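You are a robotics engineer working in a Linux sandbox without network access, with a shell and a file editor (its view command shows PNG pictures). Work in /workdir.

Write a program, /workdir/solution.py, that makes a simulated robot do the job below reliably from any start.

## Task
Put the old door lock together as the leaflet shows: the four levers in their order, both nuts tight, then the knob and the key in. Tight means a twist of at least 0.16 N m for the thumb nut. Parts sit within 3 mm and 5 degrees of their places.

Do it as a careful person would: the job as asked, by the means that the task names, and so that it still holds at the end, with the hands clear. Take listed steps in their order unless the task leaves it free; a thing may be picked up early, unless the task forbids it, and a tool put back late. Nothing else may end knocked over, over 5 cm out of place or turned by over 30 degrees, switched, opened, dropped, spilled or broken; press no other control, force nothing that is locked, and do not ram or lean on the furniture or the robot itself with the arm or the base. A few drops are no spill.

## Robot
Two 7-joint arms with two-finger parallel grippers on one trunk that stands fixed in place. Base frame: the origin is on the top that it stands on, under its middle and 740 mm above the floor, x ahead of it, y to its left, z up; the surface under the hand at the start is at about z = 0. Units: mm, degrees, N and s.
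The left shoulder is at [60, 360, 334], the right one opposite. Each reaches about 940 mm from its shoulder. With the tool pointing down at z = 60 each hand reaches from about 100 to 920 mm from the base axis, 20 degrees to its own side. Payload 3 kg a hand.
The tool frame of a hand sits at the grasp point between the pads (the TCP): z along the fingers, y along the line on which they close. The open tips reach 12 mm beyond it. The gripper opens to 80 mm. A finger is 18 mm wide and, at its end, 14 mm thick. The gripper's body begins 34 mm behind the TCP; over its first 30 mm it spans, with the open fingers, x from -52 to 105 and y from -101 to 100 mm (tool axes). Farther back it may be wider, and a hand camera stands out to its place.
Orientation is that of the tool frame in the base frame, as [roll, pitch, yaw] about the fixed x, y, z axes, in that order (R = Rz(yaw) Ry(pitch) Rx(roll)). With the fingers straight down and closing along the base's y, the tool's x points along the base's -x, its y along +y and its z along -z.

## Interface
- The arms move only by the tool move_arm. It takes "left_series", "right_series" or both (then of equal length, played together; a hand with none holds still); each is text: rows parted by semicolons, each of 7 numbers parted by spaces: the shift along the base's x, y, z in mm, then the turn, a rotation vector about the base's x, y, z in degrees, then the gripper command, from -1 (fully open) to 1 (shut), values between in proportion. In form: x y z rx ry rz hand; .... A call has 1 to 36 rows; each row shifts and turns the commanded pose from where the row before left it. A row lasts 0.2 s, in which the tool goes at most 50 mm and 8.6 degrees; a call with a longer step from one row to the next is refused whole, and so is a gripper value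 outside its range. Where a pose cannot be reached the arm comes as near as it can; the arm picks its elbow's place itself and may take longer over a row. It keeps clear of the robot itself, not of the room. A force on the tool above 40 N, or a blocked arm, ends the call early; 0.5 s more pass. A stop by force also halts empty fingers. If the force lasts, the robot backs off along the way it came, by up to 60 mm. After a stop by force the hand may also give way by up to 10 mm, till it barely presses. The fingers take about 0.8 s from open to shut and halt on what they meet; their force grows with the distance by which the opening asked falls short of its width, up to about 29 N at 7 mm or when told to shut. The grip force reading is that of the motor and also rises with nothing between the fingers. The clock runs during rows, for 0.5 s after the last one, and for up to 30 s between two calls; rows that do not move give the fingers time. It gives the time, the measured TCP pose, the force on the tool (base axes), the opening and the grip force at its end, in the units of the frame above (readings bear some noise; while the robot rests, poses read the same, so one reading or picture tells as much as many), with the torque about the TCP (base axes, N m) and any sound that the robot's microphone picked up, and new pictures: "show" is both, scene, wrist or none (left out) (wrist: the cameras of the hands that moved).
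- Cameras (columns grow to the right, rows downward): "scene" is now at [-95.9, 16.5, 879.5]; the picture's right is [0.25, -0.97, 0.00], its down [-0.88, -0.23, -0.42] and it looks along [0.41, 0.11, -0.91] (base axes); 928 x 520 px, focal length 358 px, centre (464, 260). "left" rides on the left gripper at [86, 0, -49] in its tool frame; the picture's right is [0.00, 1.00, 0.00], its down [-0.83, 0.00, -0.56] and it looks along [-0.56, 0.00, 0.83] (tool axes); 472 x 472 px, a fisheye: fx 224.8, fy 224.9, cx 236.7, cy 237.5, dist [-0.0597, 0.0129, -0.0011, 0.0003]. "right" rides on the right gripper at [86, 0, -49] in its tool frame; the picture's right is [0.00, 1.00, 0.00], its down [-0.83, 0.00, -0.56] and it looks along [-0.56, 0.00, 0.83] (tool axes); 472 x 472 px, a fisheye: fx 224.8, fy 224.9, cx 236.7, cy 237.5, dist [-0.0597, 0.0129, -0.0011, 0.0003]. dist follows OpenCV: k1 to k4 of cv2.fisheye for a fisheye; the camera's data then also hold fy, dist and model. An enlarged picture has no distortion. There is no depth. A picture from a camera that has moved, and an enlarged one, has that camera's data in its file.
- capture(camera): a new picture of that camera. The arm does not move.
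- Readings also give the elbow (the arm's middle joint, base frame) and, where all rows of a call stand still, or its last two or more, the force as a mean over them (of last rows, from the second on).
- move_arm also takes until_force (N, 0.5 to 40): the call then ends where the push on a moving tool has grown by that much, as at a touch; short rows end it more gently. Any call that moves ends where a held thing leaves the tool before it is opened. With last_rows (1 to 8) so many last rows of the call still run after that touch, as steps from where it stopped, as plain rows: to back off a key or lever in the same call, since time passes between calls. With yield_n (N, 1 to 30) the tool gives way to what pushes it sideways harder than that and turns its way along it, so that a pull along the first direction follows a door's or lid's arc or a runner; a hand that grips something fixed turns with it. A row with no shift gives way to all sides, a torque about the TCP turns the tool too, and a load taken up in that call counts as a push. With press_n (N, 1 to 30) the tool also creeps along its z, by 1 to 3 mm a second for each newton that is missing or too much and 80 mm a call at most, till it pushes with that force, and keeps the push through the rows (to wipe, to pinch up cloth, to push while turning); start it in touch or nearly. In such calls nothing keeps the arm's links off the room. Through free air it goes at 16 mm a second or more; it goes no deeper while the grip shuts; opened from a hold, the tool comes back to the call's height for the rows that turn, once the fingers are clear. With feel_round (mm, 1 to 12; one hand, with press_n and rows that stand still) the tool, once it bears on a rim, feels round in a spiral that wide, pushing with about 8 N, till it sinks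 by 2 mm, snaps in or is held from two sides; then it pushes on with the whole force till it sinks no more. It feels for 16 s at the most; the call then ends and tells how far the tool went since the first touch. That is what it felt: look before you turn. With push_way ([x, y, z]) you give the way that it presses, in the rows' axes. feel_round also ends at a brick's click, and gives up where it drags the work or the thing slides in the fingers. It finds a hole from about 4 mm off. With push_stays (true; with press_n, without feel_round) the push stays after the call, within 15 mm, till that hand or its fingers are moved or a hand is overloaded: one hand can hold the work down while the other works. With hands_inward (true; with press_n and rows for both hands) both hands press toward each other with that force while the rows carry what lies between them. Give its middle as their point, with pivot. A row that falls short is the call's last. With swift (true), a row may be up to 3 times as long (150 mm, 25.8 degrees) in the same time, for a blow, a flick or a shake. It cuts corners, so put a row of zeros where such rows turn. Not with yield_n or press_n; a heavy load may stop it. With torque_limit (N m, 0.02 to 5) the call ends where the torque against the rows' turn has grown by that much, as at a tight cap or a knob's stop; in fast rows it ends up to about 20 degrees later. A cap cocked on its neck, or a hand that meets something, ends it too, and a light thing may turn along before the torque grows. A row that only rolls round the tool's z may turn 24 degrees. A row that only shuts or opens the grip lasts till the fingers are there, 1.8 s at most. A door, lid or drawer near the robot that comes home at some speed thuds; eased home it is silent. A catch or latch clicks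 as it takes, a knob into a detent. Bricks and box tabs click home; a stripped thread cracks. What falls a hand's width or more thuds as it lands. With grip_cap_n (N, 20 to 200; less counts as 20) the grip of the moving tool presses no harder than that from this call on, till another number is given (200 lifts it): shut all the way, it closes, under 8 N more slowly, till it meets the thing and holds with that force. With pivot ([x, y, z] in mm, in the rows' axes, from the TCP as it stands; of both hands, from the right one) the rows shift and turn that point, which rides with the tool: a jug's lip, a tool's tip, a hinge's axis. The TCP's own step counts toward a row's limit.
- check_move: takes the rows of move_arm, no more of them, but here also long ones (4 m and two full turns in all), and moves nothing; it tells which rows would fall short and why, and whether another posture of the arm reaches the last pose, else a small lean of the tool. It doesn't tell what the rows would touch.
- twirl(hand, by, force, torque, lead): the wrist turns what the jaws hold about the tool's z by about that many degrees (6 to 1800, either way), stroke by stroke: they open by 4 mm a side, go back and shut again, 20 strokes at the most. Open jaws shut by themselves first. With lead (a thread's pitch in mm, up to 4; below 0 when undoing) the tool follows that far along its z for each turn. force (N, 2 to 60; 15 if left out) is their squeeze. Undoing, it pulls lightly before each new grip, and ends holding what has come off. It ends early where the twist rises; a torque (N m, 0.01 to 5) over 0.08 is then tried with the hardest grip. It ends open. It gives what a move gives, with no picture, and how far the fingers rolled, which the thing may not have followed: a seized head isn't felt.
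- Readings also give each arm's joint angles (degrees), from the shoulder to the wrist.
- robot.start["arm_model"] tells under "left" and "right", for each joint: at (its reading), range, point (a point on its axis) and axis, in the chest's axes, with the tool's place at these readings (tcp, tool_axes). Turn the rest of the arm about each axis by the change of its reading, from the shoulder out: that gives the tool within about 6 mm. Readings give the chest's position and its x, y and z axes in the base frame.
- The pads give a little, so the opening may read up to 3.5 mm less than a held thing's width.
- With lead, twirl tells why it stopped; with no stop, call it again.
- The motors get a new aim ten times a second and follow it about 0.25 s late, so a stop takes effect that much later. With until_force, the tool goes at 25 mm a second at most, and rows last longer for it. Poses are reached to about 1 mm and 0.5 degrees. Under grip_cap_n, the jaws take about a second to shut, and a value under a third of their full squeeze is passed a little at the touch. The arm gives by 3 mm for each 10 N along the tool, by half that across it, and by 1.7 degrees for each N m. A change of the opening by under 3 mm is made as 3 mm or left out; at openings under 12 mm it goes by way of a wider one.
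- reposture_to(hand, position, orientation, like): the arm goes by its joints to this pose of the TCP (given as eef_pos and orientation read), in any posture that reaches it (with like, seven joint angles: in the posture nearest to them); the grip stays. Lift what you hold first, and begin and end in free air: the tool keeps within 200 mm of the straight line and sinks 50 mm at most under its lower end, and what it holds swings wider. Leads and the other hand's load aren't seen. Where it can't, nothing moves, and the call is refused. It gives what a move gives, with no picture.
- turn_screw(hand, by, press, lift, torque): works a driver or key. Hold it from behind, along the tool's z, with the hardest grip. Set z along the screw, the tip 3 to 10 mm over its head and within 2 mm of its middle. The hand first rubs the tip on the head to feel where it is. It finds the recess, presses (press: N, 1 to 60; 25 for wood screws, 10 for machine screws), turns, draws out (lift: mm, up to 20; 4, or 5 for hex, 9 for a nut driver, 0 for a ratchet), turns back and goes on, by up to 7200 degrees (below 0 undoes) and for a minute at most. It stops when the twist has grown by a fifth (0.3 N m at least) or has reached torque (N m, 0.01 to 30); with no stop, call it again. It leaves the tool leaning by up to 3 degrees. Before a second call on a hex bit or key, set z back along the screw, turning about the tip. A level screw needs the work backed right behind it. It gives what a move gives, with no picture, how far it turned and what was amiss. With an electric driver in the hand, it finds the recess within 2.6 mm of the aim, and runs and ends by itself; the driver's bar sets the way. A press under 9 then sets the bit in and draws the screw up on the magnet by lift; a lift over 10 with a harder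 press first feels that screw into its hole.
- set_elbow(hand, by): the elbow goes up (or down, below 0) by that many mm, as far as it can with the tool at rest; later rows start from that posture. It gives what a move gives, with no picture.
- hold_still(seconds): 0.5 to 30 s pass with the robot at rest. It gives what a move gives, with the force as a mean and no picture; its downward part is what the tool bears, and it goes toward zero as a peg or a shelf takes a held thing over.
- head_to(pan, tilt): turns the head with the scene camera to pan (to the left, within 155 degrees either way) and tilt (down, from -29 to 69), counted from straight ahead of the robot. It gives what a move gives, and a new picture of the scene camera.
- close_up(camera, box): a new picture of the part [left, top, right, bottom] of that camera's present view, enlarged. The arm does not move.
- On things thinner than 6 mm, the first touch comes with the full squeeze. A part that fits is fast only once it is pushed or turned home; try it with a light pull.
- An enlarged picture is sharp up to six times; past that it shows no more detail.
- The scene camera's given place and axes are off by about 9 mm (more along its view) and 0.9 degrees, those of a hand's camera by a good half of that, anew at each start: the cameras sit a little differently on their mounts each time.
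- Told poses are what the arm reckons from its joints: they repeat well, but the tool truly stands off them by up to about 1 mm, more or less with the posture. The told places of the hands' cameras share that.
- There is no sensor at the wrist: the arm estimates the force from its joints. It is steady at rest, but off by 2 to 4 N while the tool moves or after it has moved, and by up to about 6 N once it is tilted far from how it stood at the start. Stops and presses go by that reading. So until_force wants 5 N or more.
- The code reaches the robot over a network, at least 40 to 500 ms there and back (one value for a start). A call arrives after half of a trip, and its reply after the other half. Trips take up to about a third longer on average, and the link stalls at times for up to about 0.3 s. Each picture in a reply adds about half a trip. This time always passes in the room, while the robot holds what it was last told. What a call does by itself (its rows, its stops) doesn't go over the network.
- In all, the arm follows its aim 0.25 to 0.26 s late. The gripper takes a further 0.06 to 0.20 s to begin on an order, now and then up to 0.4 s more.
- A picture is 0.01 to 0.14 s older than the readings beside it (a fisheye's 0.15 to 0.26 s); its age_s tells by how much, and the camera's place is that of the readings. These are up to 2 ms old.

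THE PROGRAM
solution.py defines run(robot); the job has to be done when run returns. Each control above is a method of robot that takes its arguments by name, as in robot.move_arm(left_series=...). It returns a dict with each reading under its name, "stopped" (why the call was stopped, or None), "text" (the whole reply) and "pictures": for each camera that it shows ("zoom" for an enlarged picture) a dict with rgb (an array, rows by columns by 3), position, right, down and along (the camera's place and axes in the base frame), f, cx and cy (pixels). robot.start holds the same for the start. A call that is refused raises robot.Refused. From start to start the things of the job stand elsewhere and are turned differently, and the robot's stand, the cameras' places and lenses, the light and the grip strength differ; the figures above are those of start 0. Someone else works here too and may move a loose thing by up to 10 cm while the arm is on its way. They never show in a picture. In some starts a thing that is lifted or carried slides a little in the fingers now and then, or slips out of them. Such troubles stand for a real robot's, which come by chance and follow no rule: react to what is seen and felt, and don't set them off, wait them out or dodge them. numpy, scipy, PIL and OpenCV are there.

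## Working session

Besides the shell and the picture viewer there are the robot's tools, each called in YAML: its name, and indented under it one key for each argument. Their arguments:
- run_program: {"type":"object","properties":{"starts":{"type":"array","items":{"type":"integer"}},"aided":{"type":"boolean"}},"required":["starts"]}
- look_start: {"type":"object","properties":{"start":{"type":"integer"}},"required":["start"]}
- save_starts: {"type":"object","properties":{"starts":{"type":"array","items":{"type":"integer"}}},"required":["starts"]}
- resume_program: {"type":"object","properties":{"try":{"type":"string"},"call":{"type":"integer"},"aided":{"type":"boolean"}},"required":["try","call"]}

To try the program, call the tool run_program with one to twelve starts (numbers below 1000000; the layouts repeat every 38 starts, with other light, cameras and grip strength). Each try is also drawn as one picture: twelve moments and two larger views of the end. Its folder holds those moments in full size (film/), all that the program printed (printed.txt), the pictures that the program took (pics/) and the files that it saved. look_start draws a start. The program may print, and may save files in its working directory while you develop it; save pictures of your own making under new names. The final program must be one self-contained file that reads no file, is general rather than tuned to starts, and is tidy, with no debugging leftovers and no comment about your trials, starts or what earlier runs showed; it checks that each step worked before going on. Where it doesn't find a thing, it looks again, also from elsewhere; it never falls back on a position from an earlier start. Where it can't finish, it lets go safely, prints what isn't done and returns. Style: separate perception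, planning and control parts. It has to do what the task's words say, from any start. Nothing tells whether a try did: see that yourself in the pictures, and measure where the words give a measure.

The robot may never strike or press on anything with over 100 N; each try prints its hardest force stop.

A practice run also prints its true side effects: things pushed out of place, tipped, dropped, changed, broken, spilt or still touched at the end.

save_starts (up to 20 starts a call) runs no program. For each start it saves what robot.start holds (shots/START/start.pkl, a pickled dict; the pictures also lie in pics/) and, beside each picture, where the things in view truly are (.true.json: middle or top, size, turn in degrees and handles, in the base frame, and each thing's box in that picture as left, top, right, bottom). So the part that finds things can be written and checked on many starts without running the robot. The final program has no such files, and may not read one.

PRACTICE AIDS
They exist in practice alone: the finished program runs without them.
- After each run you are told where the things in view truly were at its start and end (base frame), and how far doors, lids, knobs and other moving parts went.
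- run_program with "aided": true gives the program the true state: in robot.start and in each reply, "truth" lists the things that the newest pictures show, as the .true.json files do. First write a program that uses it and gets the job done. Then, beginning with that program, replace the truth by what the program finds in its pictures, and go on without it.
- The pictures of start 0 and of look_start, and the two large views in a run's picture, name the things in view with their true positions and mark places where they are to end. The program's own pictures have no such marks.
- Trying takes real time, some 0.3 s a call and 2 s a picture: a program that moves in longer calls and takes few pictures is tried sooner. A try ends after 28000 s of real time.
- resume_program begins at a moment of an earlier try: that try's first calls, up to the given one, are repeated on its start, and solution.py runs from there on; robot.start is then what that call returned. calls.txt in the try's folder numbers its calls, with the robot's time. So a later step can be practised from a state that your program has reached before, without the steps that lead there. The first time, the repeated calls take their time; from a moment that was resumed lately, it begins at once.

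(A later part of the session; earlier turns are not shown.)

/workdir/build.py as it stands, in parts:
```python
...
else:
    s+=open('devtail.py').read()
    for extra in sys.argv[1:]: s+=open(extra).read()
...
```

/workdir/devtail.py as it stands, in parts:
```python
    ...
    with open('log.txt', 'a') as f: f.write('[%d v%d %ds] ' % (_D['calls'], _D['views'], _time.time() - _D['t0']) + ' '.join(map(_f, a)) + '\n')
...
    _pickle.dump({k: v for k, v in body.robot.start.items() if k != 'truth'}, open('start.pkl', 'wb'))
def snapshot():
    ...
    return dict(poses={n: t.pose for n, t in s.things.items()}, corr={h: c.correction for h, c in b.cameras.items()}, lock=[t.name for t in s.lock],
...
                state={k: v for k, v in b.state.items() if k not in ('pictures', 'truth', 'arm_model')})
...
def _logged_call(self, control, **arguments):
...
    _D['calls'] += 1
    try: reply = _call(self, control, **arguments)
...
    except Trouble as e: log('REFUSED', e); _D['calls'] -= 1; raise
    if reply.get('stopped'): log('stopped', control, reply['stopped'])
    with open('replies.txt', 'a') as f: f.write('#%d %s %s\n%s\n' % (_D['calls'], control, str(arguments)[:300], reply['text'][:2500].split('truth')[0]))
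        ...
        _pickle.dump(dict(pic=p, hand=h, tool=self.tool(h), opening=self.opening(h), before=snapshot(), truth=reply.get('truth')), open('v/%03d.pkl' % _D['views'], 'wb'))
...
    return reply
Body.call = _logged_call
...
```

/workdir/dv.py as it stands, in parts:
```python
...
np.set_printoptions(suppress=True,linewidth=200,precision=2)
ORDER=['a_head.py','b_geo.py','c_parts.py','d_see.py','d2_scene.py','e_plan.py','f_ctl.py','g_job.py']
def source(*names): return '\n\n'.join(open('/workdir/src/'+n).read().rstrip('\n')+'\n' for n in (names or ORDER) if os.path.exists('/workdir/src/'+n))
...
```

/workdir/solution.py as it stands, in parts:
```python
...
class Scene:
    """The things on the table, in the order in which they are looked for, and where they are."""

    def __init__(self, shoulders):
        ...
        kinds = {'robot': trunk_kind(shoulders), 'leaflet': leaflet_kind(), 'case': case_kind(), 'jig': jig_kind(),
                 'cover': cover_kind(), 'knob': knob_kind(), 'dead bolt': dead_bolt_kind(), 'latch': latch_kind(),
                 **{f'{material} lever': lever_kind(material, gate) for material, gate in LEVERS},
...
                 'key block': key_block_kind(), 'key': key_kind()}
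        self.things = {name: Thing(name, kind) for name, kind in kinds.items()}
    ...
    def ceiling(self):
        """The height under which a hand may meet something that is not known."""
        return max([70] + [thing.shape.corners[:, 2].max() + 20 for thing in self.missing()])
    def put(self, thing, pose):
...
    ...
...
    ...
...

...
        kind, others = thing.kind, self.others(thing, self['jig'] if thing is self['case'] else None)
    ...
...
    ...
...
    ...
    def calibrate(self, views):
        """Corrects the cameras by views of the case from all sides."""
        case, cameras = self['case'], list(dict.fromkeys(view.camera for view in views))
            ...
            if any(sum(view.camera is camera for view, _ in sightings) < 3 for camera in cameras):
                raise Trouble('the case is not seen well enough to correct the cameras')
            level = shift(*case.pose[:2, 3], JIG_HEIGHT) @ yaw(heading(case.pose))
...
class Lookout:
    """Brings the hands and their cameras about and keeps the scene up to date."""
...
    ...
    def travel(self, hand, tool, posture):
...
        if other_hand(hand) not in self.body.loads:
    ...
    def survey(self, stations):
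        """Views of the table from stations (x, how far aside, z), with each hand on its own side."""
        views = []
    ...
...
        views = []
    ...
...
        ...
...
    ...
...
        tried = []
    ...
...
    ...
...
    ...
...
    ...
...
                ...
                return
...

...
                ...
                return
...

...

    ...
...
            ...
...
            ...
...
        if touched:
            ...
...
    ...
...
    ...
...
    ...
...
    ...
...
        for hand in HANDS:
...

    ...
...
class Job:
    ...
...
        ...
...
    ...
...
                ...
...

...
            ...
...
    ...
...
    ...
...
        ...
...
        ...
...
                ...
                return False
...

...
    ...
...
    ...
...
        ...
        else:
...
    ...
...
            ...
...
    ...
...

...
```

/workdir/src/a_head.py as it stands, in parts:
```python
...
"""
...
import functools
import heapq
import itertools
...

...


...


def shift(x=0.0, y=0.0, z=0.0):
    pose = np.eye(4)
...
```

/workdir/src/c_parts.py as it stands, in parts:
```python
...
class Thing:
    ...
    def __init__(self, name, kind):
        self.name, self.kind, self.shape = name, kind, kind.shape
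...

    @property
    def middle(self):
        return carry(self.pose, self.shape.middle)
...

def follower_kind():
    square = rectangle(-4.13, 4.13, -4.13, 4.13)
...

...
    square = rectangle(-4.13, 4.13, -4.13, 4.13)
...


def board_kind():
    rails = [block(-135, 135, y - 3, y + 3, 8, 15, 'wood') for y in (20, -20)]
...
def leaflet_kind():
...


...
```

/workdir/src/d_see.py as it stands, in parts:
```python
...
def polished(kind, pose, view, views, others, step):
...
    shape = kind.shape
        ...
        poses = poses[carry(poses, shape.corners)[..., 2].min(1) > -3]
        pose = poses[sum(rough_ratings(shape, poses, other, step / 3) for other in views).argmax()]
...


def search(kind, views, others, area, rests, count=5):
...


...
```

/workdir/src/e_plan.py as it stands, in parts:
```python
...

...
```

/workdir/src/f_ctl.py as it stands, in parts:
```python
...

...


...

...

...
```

```bash
cd /workdir; python3 - <<'E'
from ed import sub
sub('d_see.py','''        pose = poses[sum(rough_ratings(shape, poses, other, step / 3) for other in views).argmax()]
    return fit(shape, pose, views, others, kind.slack, step)
''','''        pose = poses[sum(rough_ratings(shape, poses, other, step / 3) for other in views).argmax()]
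    poses = [pose]
    if kind.leans:
        frame = shift(*carry(pose, shape.middle)) @ yaw(heading(pose))
        tilted = np.concatenate([shift(*sight * by) @ variants(pose, frame, lattice(
            [0], [0], [0], range(-30, 31, 10), range(-20, 21, 4), [0])) for by in range(-12, 13, 3)])
        poses.append(tilted[sum(rough_ratings(shape, tilted, other, step / 3) for other in views).argmax()])
    return [fit(shape, pose, views, others, kind.slack, step) for pose in poses]
''')
sub('d_see.py','''    """A pose guessed in one view, made to fit that view and then all views."""''','''    """The poses that a guess from one view leads to, when it is made to fit that view and then all views."""''')
sub('d_see.py','''        pose = polished(kind, poses[k], sources[k], near, others, step)
        if not sunk_into(kind.shape, pose, others):
            found.append((belief(kind.shape, pose, near, others), pose))
    return sorted(found, key=lambda item: -item[0])
''','''        found += [(belief(kind.shape, pose, near, others), pose)
                  for pose in polished(kind, poses[k], sources[k], near, others, step)
                  if not sunk_into(kind.shape, pose, others)]
    return found
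''')
sub('d_see.py','''as (belief, pose), the best first."""''','''as (belief, pose)."""''')
sub('c_parts.py','''    sheets = [Solid([(x, y + thick, z) for x in (-210, 210) for y, z in ((foot, 0), (38, 265)) for thick in (0, 2)],
                    'paper') for foot in (-96, 94)]
    return Kind(Shape(sheets, spacing=8))
''','''    """The tent that the leaflet forms, with a margin."""
    outline = (-104, 0), (102, 0), (32, 270), (44, 270)
    return Kind(Shape([Solid([(x, y, z) for x in (-218, 218) for y, z in outline], 'paper')], spacing=8))
''')
sub('c_parts.py','''        self.pose = None

    @property
    def middle''','''        self.pose, self.inspected = None, False

    @property
    def middle''')
sub('c_parts.py','''def board_kind():''','''def socket_shape():
    """The follower's top, as it shows through the cover."""
    square = rectangle(-4.13, 4.13, -4.13, 4.13)
    return Shape([prism(circle(0, 0, 7.55), 20.2, 20.3, 'brass')], [(square, 20.3, 1)], 0.6)


def board_kind():''')
sub('f_ctl.py','''        for hand, (thing, grip) in self.loads.items():
            thing.pose = self.tool(hand) @ inverse(grip)
        return reply
''','''        for hand, (thing, grip) in list(self.loads.items()):
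            if self.opening(hand) < self.gaps[hand] - max(2.5, 0.25 * self.gaps[hand]):
                del self.loads[hand]
                raise Slip(thing)
            thing.pose = self.tool(hand) @ inverse(grip)
        return reply
''')
sub('f_ctl.py','''        self.loads = {}
''','''        self.loads, self.gaps = {}, {}
''')
sub('f_ctl.py','''        self.loads[hand] = thing, inverse(thing.pose) @ self.tool(hand)
''','''        self.loads[hand] = thing, inverse(thing.pose) @ self.tool(hand)
        self.gaps[hand] = self.opening(hand)
''')
sub('f_ctl.py','''    def feel_to(self, hand, goal, force=TOUCH):
        """Moves slowly to a pose; tells whether something was touched on the way."""
        return bool(self.glide(hand, goal, 4.5, until_force=force))
''','''    def feel_to(self, hand, goal, pace=4.5, force=TOUCH):
        """Moves slowly to a pose; tells whether something was touched on the way."""
        return bool(self.glide(hand, goal, pace, until_force=force))

    def rise(self, hand, by):
        self.glide(hand, shift(z=by) @ self.tool(hand), 15)
''')
sub('f_ctl.py','''class Body:''','''class Slip(Trouble):
    def __init__(self, thing):
        super().__init__(f'the {thing.name} slipped out of the fingers')
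        thing.inspected = False


class Body:''')
E
cat > src/d2_scene.py <<'E'
SURE, SEEN, LIKELY = 0.7, 0.5, 0.35
LEVERS = (('brass', -20), ('steel', -18), ('copper', -16), ('black', -14))


def area_round(point, reach):
    return point[0] - reach, point[0] + reach, point[1] - reach, point[1] + reach


def best_of(found):
    return max(found, key=lambda item: item[0], default=(0.0, None))


class Scene:
    """The things on the table, in the order in which they are looked for, and where they are."""

    def __init__(self, shoulders):
        nut = nut_kind()
        kinds = {'robot': trunk_kind(shoulders), 'leaflet': leaflet_kind(), 'case': case_kind(), 'jig': jig_kind(),
                 'cover': cover_kind(), 'knob': knob_kind(), 'dead bolt': dead_bolt_kind(), 'latch': latch_kind(),
                 **{f'{material} lever': lever_kind(material, gate) for material, gate in LEVERS},
                 'board': board_kind(), 'follower': follower_kind(), 'first nut': nut, 'second nut': nut,
                 'key block': key_block_kind(), 'key': key_kind()}
        self.things = {name: Thing(name, kind) for name, kind in kinds.items()}
        self['robot'].pose = np.eye(4)
        self.lock = [self['case'], self['jig']]
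        self.socket = socket_shape()
        self.table = None
        self.cluttered = np.zeros((0, 3))

    def __getitem__(self, name):
        return self.things[name]

    def others(self, *without):
        return [thing for thing in self.things.values() if thing.pose is not None and thing not in without]

    def missing(self):
        return [thing for thing in self.things.values() if thing.pose is None]

    @property
    def ceiling(self):
        """The height under which a hand may meet something that is not known."""
        return max([70] + [thing.shape.corners[:, 2].max() + 20 for thing in self.missing()])

    def put(self, thing, pose):
        """Notes where a thing is; all that belongs to the lock goes with any of its parts."""
        if thing in self.lock:
            for part in set(self.lock) - {thing}:
                part.pose = pose if part.pose is None else pose @ inverse(thing.pose) @ part.pose
        thing.pose = pose

    def neighbours(self, thing, reach):
        """The loose things within reach of a thing, the nearest first."""
        tree = cKDTree(carry(thing.pose, thing.shape.cloud))
        gaps = {other: tree.query(carry(other.pose, thinned(other.shape.cloud, 400)))[0].min()
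                for other in self.others(thing, *self.lock) if other.kind.loose}
        return sorted((other for other in gaps if gaps[other] < reach), key=gaps.get)

    def burdens(self, thing):
        """The loose things that lie on a thing."""
        def over(upper, lower):
            above = carry(lower.pose, thinned(lower.shape.skin, 400))[:, None] + np.arange(3, 40, 2)[:, None] * Z
            return np.sum(upper.shape.distance(carry(inverse(upper.pose), above)).min(1) < 0)
        return [other for other in self.neighbours(thing, 25) if over(other, thing) > over(thing, other) + 1]

    def candidates(self, thing, views, area):
        """Poses that a thing may have according to the views, as (belief, pose): the usual ones first."""
        kind, others = thing.kind, self.others(thing, self['jig'] if thing is self['case'] else None)
        if thing is self['leaflet']:
            yield [find_leaflet(views[::max(len(views) // 4, 1)], area, others)]
            return
        if thing is self['key'] and self['key block'].pose is not None:
            stand = self['key block'].pose @ KEY_IN_BLOCK
            yield [best_fit(kind.shape, stand @ yaw(turn), views, others, stand, (2, 2, 2, 2, 2, 6),
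                            lattice(*[(-2, 0, 2)] * 3, [0], [0], range(-40, 41, 10)), 1.0) for turn in (0, 180)]
        yield search(kind, views, others, area, kind.rests[:1], 5)
        if kind.loose:
            yield [(0.93 * score, pose) for score, pose in search(kind, views, others, area, kind.rests[1:] + kind.leans, 6)]

    def refine(self, thing, views):
        """Fits a thing to close views of it, trying all ways in which it can lie there; gives the belief."""
        shape, span = thing.shape, (-6, -3, 0, 3, 6)
        found = [best_fit(shape, thing.pose, views, self.others(thing), shift(*thing.middle), thing.kind.slack,
                          lattice(span, span, span, [0], [0], span), 1.2)]
        if thing.kind.loose:
            found += itertools.chain(*self.candidates(thing, views, area_round(thing.middle, shape.radius + 20)))
        score, pose = best_of(found)
        log('refine', thing.name, score, pose, np.array(sorted(s for s, _ in found)[::-1][:6]))  #dev
        if score > SEEN:
            thing.pose = pose
        return score

    def track(self, thing, views, frame, slack, spans, blur=0.8):
        """Fits a thing near where it is thought to be; gives the belief and the pose."""
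        others = self.others(thing, self['jig'] if thing is self['case'] else None)
        steps = lattice(*[np.linspace(-span, span, 5) if span else [0] for span in spans])
        score, pose = best_fit(thing.shape, thing.pose, views, others, frame, slack, steps, blur)
        log('track', thing.name, score, step_between(thing.pose @ shift(*thing.shape.middle), pose @ shift(*thing.shape.middle)))  #dev
        return score, pose

    def calibrate(self, views):
        """Corrects the cameras by views of the case from all sides."""
        case, cameras = self['case'], list(dict.fromkeys(view.camera for view in views))
        for reach, blur in ((18, 1.8), (5, 0.8), (2.5, 0.5)):
            span = np.linspace(-reach, reach, 11)
            steps = lattice(span, span, span[2::3], [0], [0], span[4:7] / 2)
            fits = [(view, *best_fit(case.shape, case.pose, [view], [], shift(*case.middle),
                                     (6, 6, 6, 1.5, 1.5, 2), steps, blur)) for view in views]
            sightings = [(view, pose) for view, score, pose in fits if score > LIKELY + 0.1]
            if any(sum(view.camera is camera for view, _ in sightings) < 3 for camera in cameras):
                raise Trouble('the case is not seen well enough to correct the cameras')
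            level = shift(*case.pose[:2, 3], JIG_HEIGHT) @ yaw(heading(case.pose))
            self.put(case, calibrate(cameras, sightings, level))
        log('cal', np.array([score for _, score, _ in fits]), case.pose, *[c.correction for c in cameras])  #dev
E
cat > src/g_job.py <<'E'
class Lookout:
    """Brings the hands and their cameras about and keeps the scene up to date."""
    STATIONS = ((300, 570, 450), (320, 170, 450)), ((480, 650, 430), (470, 370, 480), (180, 90, 420))

    def __init__(self, body, scene, planner):
        self.body, self.scene, self.planner = body, scene, planner

    def travel(self, hand, tool, posture):
        """Brings a hand to a pose in free air, in about that posture."""
        if other_hand(hand) not in self.body.loads:
            self.park(other_hand(hand))
        self._follow_route(hand, tool, self.body.arms[hand].solve(tool[None], posture)[0][0])

    def park(self, hand):
        tool, posture = self.planner.parks[hand]
        if norm(self.body.tool(hand)[:3, 3] - tool[:3, 3]) > 10:
            self._follow_route(hand, tool, posture)

    def _follow_route(self, hand, tool, posture):
        for stop in self.planner.route(hand, posture)[:-1]:
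            self.body.swing(hand, self.body.arms[hand].chain(stop)[0][0], stop)
        self.body.swing(hand, tool, posture)

    def survey(self, stations):
        """Views of the table from stations (x, how far aside, z), with each hand on its own side."""
        views = []
        for hand, station in itertools.product(HANDS, stations):
            self.travel(hand, *self.planner.station(hand, *station))
            x, y = station[0], self.body.tool(hand)[1, 3]
            views.append(self.body.look(hand, raised(rectangle(x - 380, x + 400, y - 500, y + 500), 0), 0))
            for x0, y0 in itertools.product((x - 350, x + 10), (y - 400, y - 20)):
                views.append(self.body.look(hand, raised(rectangle(x0, x0 + 400, y0, y0 + 420), 0), 0))
        return views

    def views_of(self, point, reach, distance, slants, **options):
        """Views of all within reach of a point, each from another side."""
        views = []
        for slant in slants:
            hand, tool, posture = self.planner.viewpoint(point, distance, views, slant=slant, **options)
            self.travel(hand, tool, posture)
            views.append(self.body.look(hand, point, reach))
        return views

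    def explore(self):
        """Finds the table, the leaflet and the case, corrects the cameras, and looks for all the rest."""
        scene, views = self.scene, []
        for hand in HANDS:
            self.body.rise(hand, max(420 - self.body.tool(hand)[2, 3], 0))
        for stations in self.STATIONS:
            if scene['leaflet'].pose is None or scene['case'].pose is None:
                views += self.survey(stations)
                scene.table = table_extent(views, [scene['robot']])
                if self.discover(scene['leaflet'], views, scene.table):
                    self.discover(scene['case'], views, scene.table)
        if scene['case'].pose is None:
            raise Trouble('the leaflet or the lock case is not found')
        scene.calibrate([view for hand in HANDS for view in self.views_of(
            scene['case'].middle, 105, 250, (10, 35, 35, 35, 25), hands=[hand], turned=True)])
        mark('calibrated')  #dev
        for thing in [scene['leaflet']] + scene.missing():
            self.discover(thing, views, scene.table)

    def discover(self, thing, views, area):
        """Searches the views for a thing and looks closely at the likely places; tells whether it is found."""
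        tried = []
        for found in self.scene.candidates(thing, views, area):
            for score, pose in sorted(found, key=lambda item: -item[0])[:3]:
                middle = carry(pose, thing.shape.middle)
                log('candidate', thing.name, score, pose)  #dev
                if score > LIKELY and all(norm(middle - place) > 25 for place in tried):
                    tried.append(middle)
                    self.scene.put(thing, pose)
                    if thing.name in ('leaflet', 'case') or self.inspect(thing):
                        return True
        thing.pose = None
        return False

    def inspect(self, thing):
        """Looks closely at a thing from two sides; tells whether it is there."""
        reach = thing.shape.radius + 18
        try:
            views = self.views_of(thing.middle, reach, max(220, 2 * reach), (20, 30))
        except NoWay:
            return False
        thing.inspected = self.scene.refine(thing, views) > SEEN
        return thing.inspected

    def locate(self, thing):
        """Makes sure where a thing is: near its last place, or anywhere; tells whether it is found."""
        if thing.pose is not None:
            if thing.inspected or self.inspect(thing):
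                return True
            place, thing.pose = thing.middle * [1, 1, 0], None
            with contextlib.suppress(NoWay):
                if self.discover(thing, self.views_of(place, 170, 330, (10, 25)), area_round(place, 190)):
                    return True
        return any(self.discover(thing, self.survey(stations), self.scene.table) for stations in self.STATIONS)

    def confirm(self, hand, thing):
        """Checks from where a hand is that a thing has not moved by much, and notes just where it is."""
        view = self.body.look(hand, thing.corners, 10)
        score, pose = self.scene.track(thing, [view], shift(*thing.middle), (3, 3, 1.2, 2, 2, 4), (4, 4, 0, 0, 0, 5))
        thing.inspected = score > SEEN - 0.1 and np.max(norm(carry(pose, thing.shape.corners) - thing.corners)) < 5
        if thing.inspected:
            thing.pose = pose
        return thing.inspected

    def regard(self, hand, views=None):
        """Measures how a held thing sits in the fingers."""
        thing = self.body.loads[hand][0]
        views = views or [self.body.look(hand, thing.corners, 8)]
        for spans, blur in (((2, 0, 2, 0, 5, 3), 0.6), ((10, 0, 10, 0, 30, 10), 2.0), ((16, 0, 16, 0, 80, 0), 4.0)):
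            score, pose = self.scene.track(thing, views, self.body.tool(hand), (2, 1, 2, 2, 6, 4), spans, blur)
            if score > SEEN - 0.1:
                thing.pose = pose
                self.body.bear(hand, thing)
                return
        raise Trouble(f'the {thing.name} is not seen in the fingers')

    def sight_lock(self, views):
        """Measures where the lock is as this hand sees it, in the posture that it has now."""
        part = self.scene['cover' if self.scene['cover'] in self.scene.lock else 'case']
        for spans, blur in (((2, 2, 0, 0, 0, 0), 0.6), ((12, 12, 0, 0, 0, 4), 2.5)):
            score, pose = self.scene.track(part, views, shift(*part.middle), (2, 2, 1.2, 0.3, 0.3, 0.6), spans, blur)
            if score > SEEN - 0.1:
                self.scene.put(part, pose)
                return
        raise Trouble(f'the lock {part.name} is not seen where it should be')

    def place_is_free(self, hand, thing, pose):
        """Whether bare wood shows where a held thing is to be laid."""
        spots = carry(pose, thinned(thing.shape.cloud, 60))[:, None] * [1, 1, 0] + lattice((-15, 15), (-15, 15), [0])
        spots = spots.reshape(-1, 3)
        view = self.body.look(hand, spots, 10)
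        spots = spots[view.shows(spots, [thing])]
        odd = spots[view.look_up(view.colours['wood'], view.project(spots)[0]) < 0.2]
        log('place', len(odd), len(spots))  #dev
        if len(odd) > 0.08 * len(spots):
            self.scene.cluttered = np.concatenate([self.scene.cluttered, odd])
        return len(odd) <= 0.08 * len(spots)


class Handler:
    """Takes things, hands them over, lays them down and lets go of them."""

    def __init__(self, lookout):
        self.lookout, self.body, self.scene, self.planner = lookout, lookout.body, lookout.scene, lookout.planner

    def take(self, thing, hold, spare):
        """Grips a thing by a hold, having looked at it twice on the way in."""
        hand, opening = hold.hand, np.clip(hold.width + 2 * spare, 12, FULL_OPENING)
        self.lookout.travel(hand, thing.pose @ hold.grip @ shift(z=-STANDOFF), hold.posture)
        self.body.set_opening(hand, opening)
        for gap in (22, 0):
            if not self.lookout.confirm(hand, thing):
                raise Trouble(f'the {thing.name} is no longer where it was')
            goal = thing.pose @ hold.grip @ shift(z=-gap)
            if not gap:
                self.body.settle(hand, goal @ shift(z=-20), np.zeros(3), 0.5)
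            touched = self.body.feel_to(hand, goal, 4.5 if gap else 2.5)
            log('approach', gap, touched, step_between(goal, self.body.tool(hand)))  #dev
            if norm(self.body.tool(hand)[:3, 3] - goal[:3, 3]) > 2.5:
                thing.inspected = False
                raise Trouble(f'the fingers met something on their way to the {thing.name}')
        if touched:
            self.body.rise(hand, 0.8)
        self.body.set_opening(hand, 0)
        thing.inspected = False
        log('gap', self.body.opening(hand), hold.width)  #dev
        if not max(hold.width - 4.5, 0.8) < self.body.opening(hand) < hold.width + 2:
            self.body.set_opening(hand, opening)
            raise Trouble(f'the fingers did not close on the {thing.name} as they should')
        for neighbour in self.scene.neighbours(thing, 4):
            neighbour.inspected = False
        thing.pose = self.body.tool(hand) @ inverse(hold.grip)
        self.body.bear(hand, thing)

    def lift(self, hand):
        thing = self.body.loads[hand][0]
        self.body.rise(hand, np.clip(self.scene.ceiling - thing.corners[:, 2].min(), 30, STANDOFF))
        self.lookout.regard(hand)

    def hold(self, hand):
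        """The hold that a hand has now."""
        return Hold(hand, self.body.loads[hand][1], self.body.opening(hand) + 1, 0.0)

    def release(self, hand, spare):
        thing = self.body.loads.pop(hand)[0]
        self.body.set_opening(hand, np.clip(self.body.opening(hand) + 1 + 2 * spare, 12, FULL_OPENING))
        return thing

    def hand_over(self, give, take):
        thing = self.body.loads[give.hand][0]
        self.lookout.travel(give.hand, give.pose @ give.grip, give.posture)
        self.lookout.regard(give.hand)
        self.take(thing, take, TABLE_SPARE)
        self.release(give.hand, 2 * TABLE_SPARE)
        self.body.glide(give.hand, self.body.tool(give.hand) @ shift(z=-STANDOFF), 15)
        self.lookout.park(give.hand)
        self.lookout.regard(take.hand)

    def lay_down(self, hold):
        """Lays a held thing on the table; tells whether it did, or found the place taken."""
        hand, thing = hold.hand, self.body.loads[hold.hand][0]
        self.lookout.travel(hand, shift(z=STANDOFF) @ hold.pose @ hold.grip, hold.posture)
        if not self.lookout.place_is_free(hand, thing, hold.pose):
            return False
        with contextlib.suppress(Trouble):
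            self.lookout.regard(hand)
        if hand in self.body.loads:
            self.body.feel_to(hand, shift(z=8) @ hold.pose @ self.body.loads[hand][1])
            self.set_down(hand, 11)
        return True

    def set_down(self, hand, depth):
        """Lowers a held thing till it touches something, lets go and draws back."""
        touched = self.body.feel_to(hand, shift(z=-depth) @ self.body.tool(hand), 1.5, 5)
        log('set down', touched, self.body.loads[hand][0].pose)  #dev
        self.release(hand, TABLE_SPARE).inspected = False
        self.body.rise(hand, STANDOFF)

    def recover(self):
        """Frees the hands after something went wrong: what they hold is laid down, and they draw back."""
        for hand in HANDS:
            with contextlib.suppress(Trouble):
                if hand not in self.body.loads and self.body.commands[hand] == 1:
                    self.body.set_opening(hand, max(self.body.gaps.get(hand, 0) + 4, 12))
                if self.body.tool(hand)[2, 3] < 110:
                    self.body.rise(hand, min(120 - self.body.tool(hand)[2, 3], STANDOFF))
                elif len(self.body.loads) == 1 and hand not in self.body.loads:
                    self.body.glide(hand, self.body.tool(hand) @ shift(z=-30))
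        for hand, (thing, _) in list(self.body.loads.items()):
            with contextlib.suppress(Trouble):
                for _ in range(3):
                    if self.lay_down(self.planner.plan(thing, [self.hold(hand)], least=-2).hold):
                        break
            while hand in self.body.loads:
                with contextlib.suppress(Slip):
                    if self.body.feel_to(hand, shift(z=-100) @ self.body.tool(hand)) or thing.corners[:, 2].min() < 5:
                        self.set_down(hand, 1)


# ---------------------------------------------------------------------------------------------
# The job
# ---------------------------------------------------------------------------------------------

# A step of the leaflet. seat: the part's pose on its base; entry: how high over the seat it first meets the lock;
# drop: how high over the seat it is let go; focus: its points that have to meet the lock, the main one first.
Step = namedtuple('Step', 'name base seat entry drop focus')

STEPS = (
    Step('dead bolt', 'case', shift(-38, PIVOT[1], FLOOR), 18, 0, [(38, 0, 0), (-40, 0, 0)]),
    *(Step(f'{material} lever', 'case', shift(-19, PIVOT[1], FLOOR + BOLT_PLATE + k * LEVER_PLATE),
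           14.4 - k * LEVER_PLATE, 2 if k == 0 else 0.5, [(19, 0, 0), (-20, 0, 0)])
      for k, (material, _) in enumerate(LEVERS)),
    Step('follower', 'case', shift(*KNOB_WAY, FLOOR), 3.4, 0, [(0, 0, 0), (0, 15, 10), (0, -15, 10)]),
    Step('latch', 'case', shift(-16.5, LATCH_WAY, FLOOR), 18, 0, [(-20, 0, 0), (-60, 0, 0), (60, 0, 0)]),
    Step('cover', 'case', shift(z=RIM), STUD_TOP - RIM, 0, [(0, 0, 0), *raised(np.array(STUDS), 0)]),
    *(Step(f'{which} nut', 'case', shift(*stud, COVER_TOP), STUD_TOP - COVER_TOP, 0, [(0, 0, 0), (0, 0, 15)])
      for which, stud in zip(('first', 'second'), STUDS)),
    Step('knob', 'follower', shift(z=5.5), 14.8, 0, [(0, 0, 0), (0, 0, 20)]),
    Step('key', 'cover', shift(*KEY_WAY, FLOOR - RIM), 21, 0, [(0, 0, 0), (-12, 0, 19)]),
)


class Job:
    def __init__(self, robot):
        self.body = Body(robot)
        self.scene = Scene([arm.shoulder for arm in self.body.arms.values()])
        self.planner = Planner(self.body, self.scene)
        self.lookout = Lookout(self.body, self.scene, self.planner)
        self.handler = Handler(self.lookout)
        self.to_do = list(STEPS)
        watch(self)  #dev

    def run(self):
        try:
            self.lookout.explore()
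            while self.to_do:
                mark(self.to_do[0].name)  #dev
                self.do(self.to_do[0])
                self.to_do.pop(0)
        except Trouble as trouble:
            print(f'Stopped, because {trouble}. Not done: {", ".join(step.name for step in self.to_do)}.')
        self.handler.recover()
        for hand in HANDS:
            with contextlib.suppress(Trouble):
                self.lookout.park(hand)

    def do(self, step):
        """Brings a part to its seat, trying again where something goes wrong."""
        thing, reason = self.scene[step.name], 'it could not be gripped as needed'
        for _ in range(10):
            try:
                self.find(thing)
                if self.sits(step) or (self.move(thing, step) and self.check(step)):
                    self.scene.lock.append(thing)
                    return
            except Lost:
                raise
            except Trouble as trouble:
                log('TROUBLE', trouble)  #dev
                reason = trouble
                self.handler.recover()
        raise Trouble(f'the {thing.name} does not come to its place ({reason})')

    def find(self, thing):
        """Locates a thing; if it does not show, things that lie on others are laid aside first."""
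        while not self.lookout.locate(thing):
            on_top = [other for other in self.scene.others(*self.scene.lock)
                      if other.name in ('dead bolt', 'latch', 'cover') and other.corners[:, 2].max() > 26]
            if not on_top:
                raise Lost(f'the {thing.name} is not found')
            self.find(on_top[0])
            self.move(on_top[0])

    def seats(self, step):
        """The poses in which a part counts as in its place."""
        return self.scene[step.base].pose @ step.seat @ self.scene[step.name].kind.twins

    def seat(self, step):
        """The one of these poses that is turned most nearly as the part is."""
        seats = self.seats(step)
        return seats[turn_between(seats, self.scene[step.name].pose).argmin()]

    def sits(self, step):
        thing, seat = self.scene[step.name], self.seat(step)
        miss = step_between(seat @ shift(*thing.shape.middle), thing.pose @ shift(*thing.shape.middle))
        log('sits?', step.name, miss)  #dev
        if 'nut' in step.name:
            return False
        return norm(miss[:2]) < 2.2 and abs(miss[2]) < 1.6 and norm(miss[3:]) < 4

    def move(self, thing, step=None):
        """Takes a thing and brings it to its seat, or else a step nearer to it; with no step it is laid aside.
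        Tells whether it was let go at its seat."""
        seats, slant = (self.seats(step), 4 if 'nut' in step.name else 50) if step else (None, 50)
        takes, spare = self.planner.takes(thing)
        in_the_way = self.scene.burdens(thing) or ([] if takes else self.scene.neighbours(thing, 60))
        if in_the_way and (step or self.scene.burdens(thing)):
            log('in the way', in_the_way[0].name)  #dev
            self.find(in_the_way[0])
            self.move(in_the_way[0])
            return False
        if not takes:
            raise Trouble(f'there is no way to grip the {thing.name}')
        plan = self.planner.plan(thing, takes, seats, slant)
        hold = plan.hold.before
        log('plan', thing.name, plan.where, hold.hand, hold.grip, hold.cost, plan.hold.cost, hold.posture, plan.hold.posture)  #dev
        self.handler.take(thing, hold, spare)
        self.handler.lift(hand := hold.hand)
        for _ in range(4):
            plan = self.planner.plan(thing, [self.handler.hold(hand)], seats, slant + 3, least=-1)
            log('then', plan.where, plan.hold.grip, plan.hold.pose)  #dev
            if plan.where == 'seat':
                self.insert(step, plan.hold)
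                return True
            if plan.where == 'hand':
                self.handler.hand_over(plan.hold, plan.then)
                hand = plan.then.hand
            elif self.handler.lay_down(plan.hold):
                return False
        raise Trouble(f'there is no place for the {thing.name}')

    def sight(self, step, hand):
        """Views of a part and its seat, by which the lock is measured anew."""
        thing, focus = self.scene[step.name], np.array(step.focus, float)
        meeting = np.concatenate([carry(thing.pose, focus), carry(shift(z=step.entry) @ self.seat(step), focus[:1])])
        views = [self.body.look(hand, np.concatenate([thing.corners, self.scene['case'].corners]), 4),
                 self.body.look(hand, meeting, 16)]
        self.lookout.sight_lock(views)
        return views

    def aim(self, step, hand):
        """The tool pose that brings a held part to its seat, by what the hand's camera sees now."""
        views = self.sight(step, hand)
        self.lookout.regard(hand, views)
        if step.base == 'follower':
            follower = self.scene['follower']
            follower.pose = fit(self.scene.socket, follower.pose, views[1:], [self.scene[step.name]],
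                                (0.6, 0.6, 0.2, 0.1, 0.1, 3), 0.8)
        thing, grip = self.body.loads[hand]
        seat = self.seat(step)
        if 'nut' in step.name:
            seat = seat @ yaw(heading(inverse(seat) @ thing.pose))
        return seat @ grip

    def insert(self, step, hold):
        """Lowers a held part into its seat and lets go."""
        hand, thing, body = hold.hand, self.scene[step.name], self.body
        self.lookout.travel(hand, shift(z=STANDOFF) @ hold.pose @ hold.grip, hold.posture)
        body.feel_to(hand, shift(z=step.entry + 9) @ self.aim(step, hand))
        for attempt in range(7):
            before = thing.pose
            goal = self.aim(step, hand)
            point = carry(inverse(body.loads[hand][1]), np.array(step.focus[0], float))
            miss = step_between(carry(goal, point) * 0 + 0, 0) if False else None  #dev
            log('aim', step_between(body.tool(hand), goal), 'grip', body.loads[hand][1])  #dev
            body.settle(hand, shift(z=step.entry + 2.5) @ goal, point, 0.3)
            log('settled', step_between(body.tool(hand), goal))  #dev
            mark('hover ' + step.name)  #dev
            if self.screw_on(step, hand, goal) if 'nut' in step.name else self.press_home(step, hand, goal):
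                break
            body.glide(hand, shift(z=step.entry + 7) @ goal, 4)
        else:
            raise Trouble(f'the {thing.name} does not go in')
        if hand in body.loads:
            self.handler.release(hand, SEAT_SPARE)
        thing.pose = self.seat(step)
        body.rise(hand, 45)
        self.last_hand = hand

    def press_home(self, step, hand, goal):
        """Feels the held part down to its seat; tells whether it got there."""
        for force in (6, 11):
            touched = self.body.feel_to(hand, shift(z=step.drop - 0.8) @ goal, 1.5, force)
            above = self.body.tool(hand)[2, 3] - goal[2, 3]
            log('press', force, touched, step_between(goal, self.body.tool(hand)), self.body.state[hand + '_contact_force'])  #dev
            if above < step.drop + 1.3:
                return True
            if above > step.entry - 1.2:
                break
        return False

    def screw_on(self, step, hand, goal):
        raise Lost('nuts are not written yet')

    def check(self, step):
        """Whether a part that was just let go sits in its place."""
        thing = self.scene[step.name]
        self.scene.lock.append(thing)
        try:
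            views = self.sight(step, self.last_hand) if thing is not self.scene['cover'] else None
        finally:
            self.scene.lock.remove(thing)
        if views:
            score, pose = self.scene.track(thing, views, shift(*thing.middle), (1.5, 1.5, 1.5, 3, 3, 3), (2, 2, 3, 0, 0, 3))
            if score > SEEN:
                thing.pose = pose
                if self.sits(step):
                    return True
        return self.lookout.inspect(thing) and self.sits(step)


def run(robot):
    Job(robot).run()
E
python3 - <<'E'
from ed import sub
sub('g_job.py',"""            before = thing.pose
""","")
sub('g_job.py',"""            miss = step_between(carry(goal, point) * 0 + 0, 0) if False else None  #dev
""","")
sub('a_head.py','import functools\n','import contextlib\nimport functools\n')
sub('a_head.py','''def shift(''','''class NoWay(Trouble):
    """An arm cannot be brought where it is needed."""


class Lost(Trouble):
    """A thing is not found anywhere."""


def shift(''')
sub('e_plan.py',"raise Trouble('no camera","raise NoWay('no camera")
sub('e_plan.py',"raise Trouble(f'the {hand} arm has no clear way')","raise NoWay(f'the {hand} arm has no clear way')")
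sub('e_plan.py',"""for other in self.scene.others(thing)])
        places""","""for other in self.scene.others(thing)]
                               + [self.scene.cluttered])
        places""")
sub('devtail.py','''def watch(body, scene):
    _D.update(body=body, scene=scene);''','''def watch(job):
    body, scene = job.body, job.scene
    _D.update(body=body, scene=scene, job=job);''')
sub('devtail.py','''commands=dict(b.commands), calls=_D['calls'],''','''commands=dict(b.commands), calls=_D['calls'], gaps=dict(b.gaps),
                table=s.table, inspected={n: t.inspected for n, t in s.things.items()}, to_do=[t.name for t in _D['job'].to_do],''')
sub('devtail.py','''    _D['calls'] += 1
    try: reply = _call(self, control, **arguments)
    except Trouble as e: log('REFUSED', e); _D['calls'] -= 1; raise
''','''    if control != 'close_up' and _D.get('pending'):
        for k in _D.pop('pending'): _pickle.dump(snapshot(), open('v/%03d.after' % k, 'wb'))
    _D['calls'] += 1
    try: reply = _call(self, control, **arguments)
    except Slip as e: log('SLIP', e, self.state['stopped']); raise
    except Trouble as e: log('REFUSED', e); _D['calls'] -= 1; raise
''')
sub('devtail.py','''        _D['views'] += 1
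''','''        _D.setdefault('pending', []).append(_D['views']); _D['views'] += 1
''')
E
python3 build.py; python3 -m pyflakes solution.py 2>/dev/null | head
```

```text
2064 lines
```

```bash
cd /workdir; ls; wc -l src/*; cat build.py; cat devtail.py
```

```text
build.py
c1.py
c2.py
c3.py
c4.py
c5.py
c6.py
c7.py
c8.py
devfit.py
devtail.py
dv.py
ed.py
exp.py
exp_measure.py
kin.py
m1.py
m2.py
m3.py
m4.py
m5.py
mont.py
pics
runs
shots
show.py
solution.py
src
start0
sv.py
tab.py
xlib.py
   110 src/a_head.py
   138 src/b_geo.py
   255 src/c_parts.py
   113 src/d2_scene.py
   474 src/d_see.py
   376 src/e_plan.py
   103 src/f_ctl.py
   444 src/g_job.py
  2013 total
import sys,re
from dv import source
s=source()
if len(sys.argv)>1 and sys.argv[1]=='final':
    s=''.join(l for l in s.splitlines(True) if not l.rstrip().endswith('#dev'))
else:
    s+=open('devtail.py').read()
    for extra in sys.argv[1:]: s+=open(extra).read()
compile(s,'solution.py','exec'); open('solution.py','w').write(s); print(len(s.splitlines()),'lines')


# ---- development only ----
import os as _os, pickle as _pickle, time as _time
np.set_printoptions(suppress=True, linewidth=220, precision=2)
_D = {'calls': 0, 'views': 0, 't0': _time.time()}
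def _f(a):
    if isinstance(a, np.ndarray) and a.shape == (4, 4):
        e = Rotation.from_matrix(a[:3, :3]).as_euler('xyz', degrees=True)
        return '<%.1f %.1f %.1f | %.1f %.1f %.1f>' % (*a[:3, 3], *e)
    if isinstance(a, (float, np.floating)): return '%.2f' % a
    return str(a)
def log(*a):
    with open('log.txt', 'a') as f: f.write('[%d v%d %ds] ' % (_D['calls'], _D['views'], _time.time() - _D['t0']) + ' '.join(map(_f, a)) + '\n')
def watch(job):
    body, scene = job.body, job.scene
    _D.update(body=body, scene=scene, job=job); _os.makedirs('v', exist_ok=True)
    _pickle.dump({k: v for k, v in body.robot.start.items() if k != 'truth'}, open('start.pkl', 'wb'))
def snapshot():
    b, s = _D['body'], _D['scene']
    return dict(poses={n: t.pose for n, t in s.things.items()}, corr={h: c.correction for h, c in b.cameras.items()}, lock=[t.name for t in s.lock],
                loads={h: (t.name, g) for h, (t, g) in b.loads.items()}, commands=dict(b.commands), calls=_D['calls'], gaps=dict(b.gaps),
                table=s.table, inspected={n: t.inspected for n, t in s.things.items()}, to_do=[t.name for t in _D['job'].to_do],
                state={k: v for k, v in b.state.items() if k not in ('pictures', 'truth', 'arm_model')})
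def mark(name):
    _pickle.dump(snapshot(), open('state_%03d_%s.pkl' % (_D['calls'], name.replace(' ', '_')), 'wb')); log('=====', name)
_call = Body.call
def _logged_call(self, control, **arguments):
    if control != 'close_up' and _D.get('pending'):
        for k in _D.pop('pending'): _pickle.dump(snapshot(), open('v/%03d.after' % k, 'wb'))
    _D['calls'] += 1
    try: reply = _call(self, control, **arguments)
    except Slip as e: log('SLIP', e, self.state['stopped']); raise
    except Trouble as e: log('REFUSED', e); _D['calls'] -= 1; raise
    if reply.get('stopped'): log('stopped', control, reply['stopped'])
    with open('replies.txt', 'a') as f: f.write('#%d %s %s\n%s\n' % (_D['calls'], control, str(arguments)[:300], reply['text'][:2500].split('truth')[0]))
    if control == 'close_up':
        p = dict(reply['pictures']['zoom']); cv2.imwrite('v/%03d.png' % _D['views'], np.asarray(p.pop('rgb'))[..., ::-1])
        h = arguments['camera']
        _pickle.dump(dict(pic=p, hand=h, tool=self.tool(h), opening=self.opening(h), before=snapshot(), truth=reply.get('truth')), open('v/%03d.pkl' % _D['views'], 'wb'))
        _D.setdefault('pending', []).append(_D['views']); _D['views'] += 1
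    return reply
Body.call = _logged_call
_run = run
def run(robot):
    try: _run(robot)
    except Exception:
        import traceback; log(traceback.format_exc()); print(traceback.format_exc()[-700:])
    mark('end')
```

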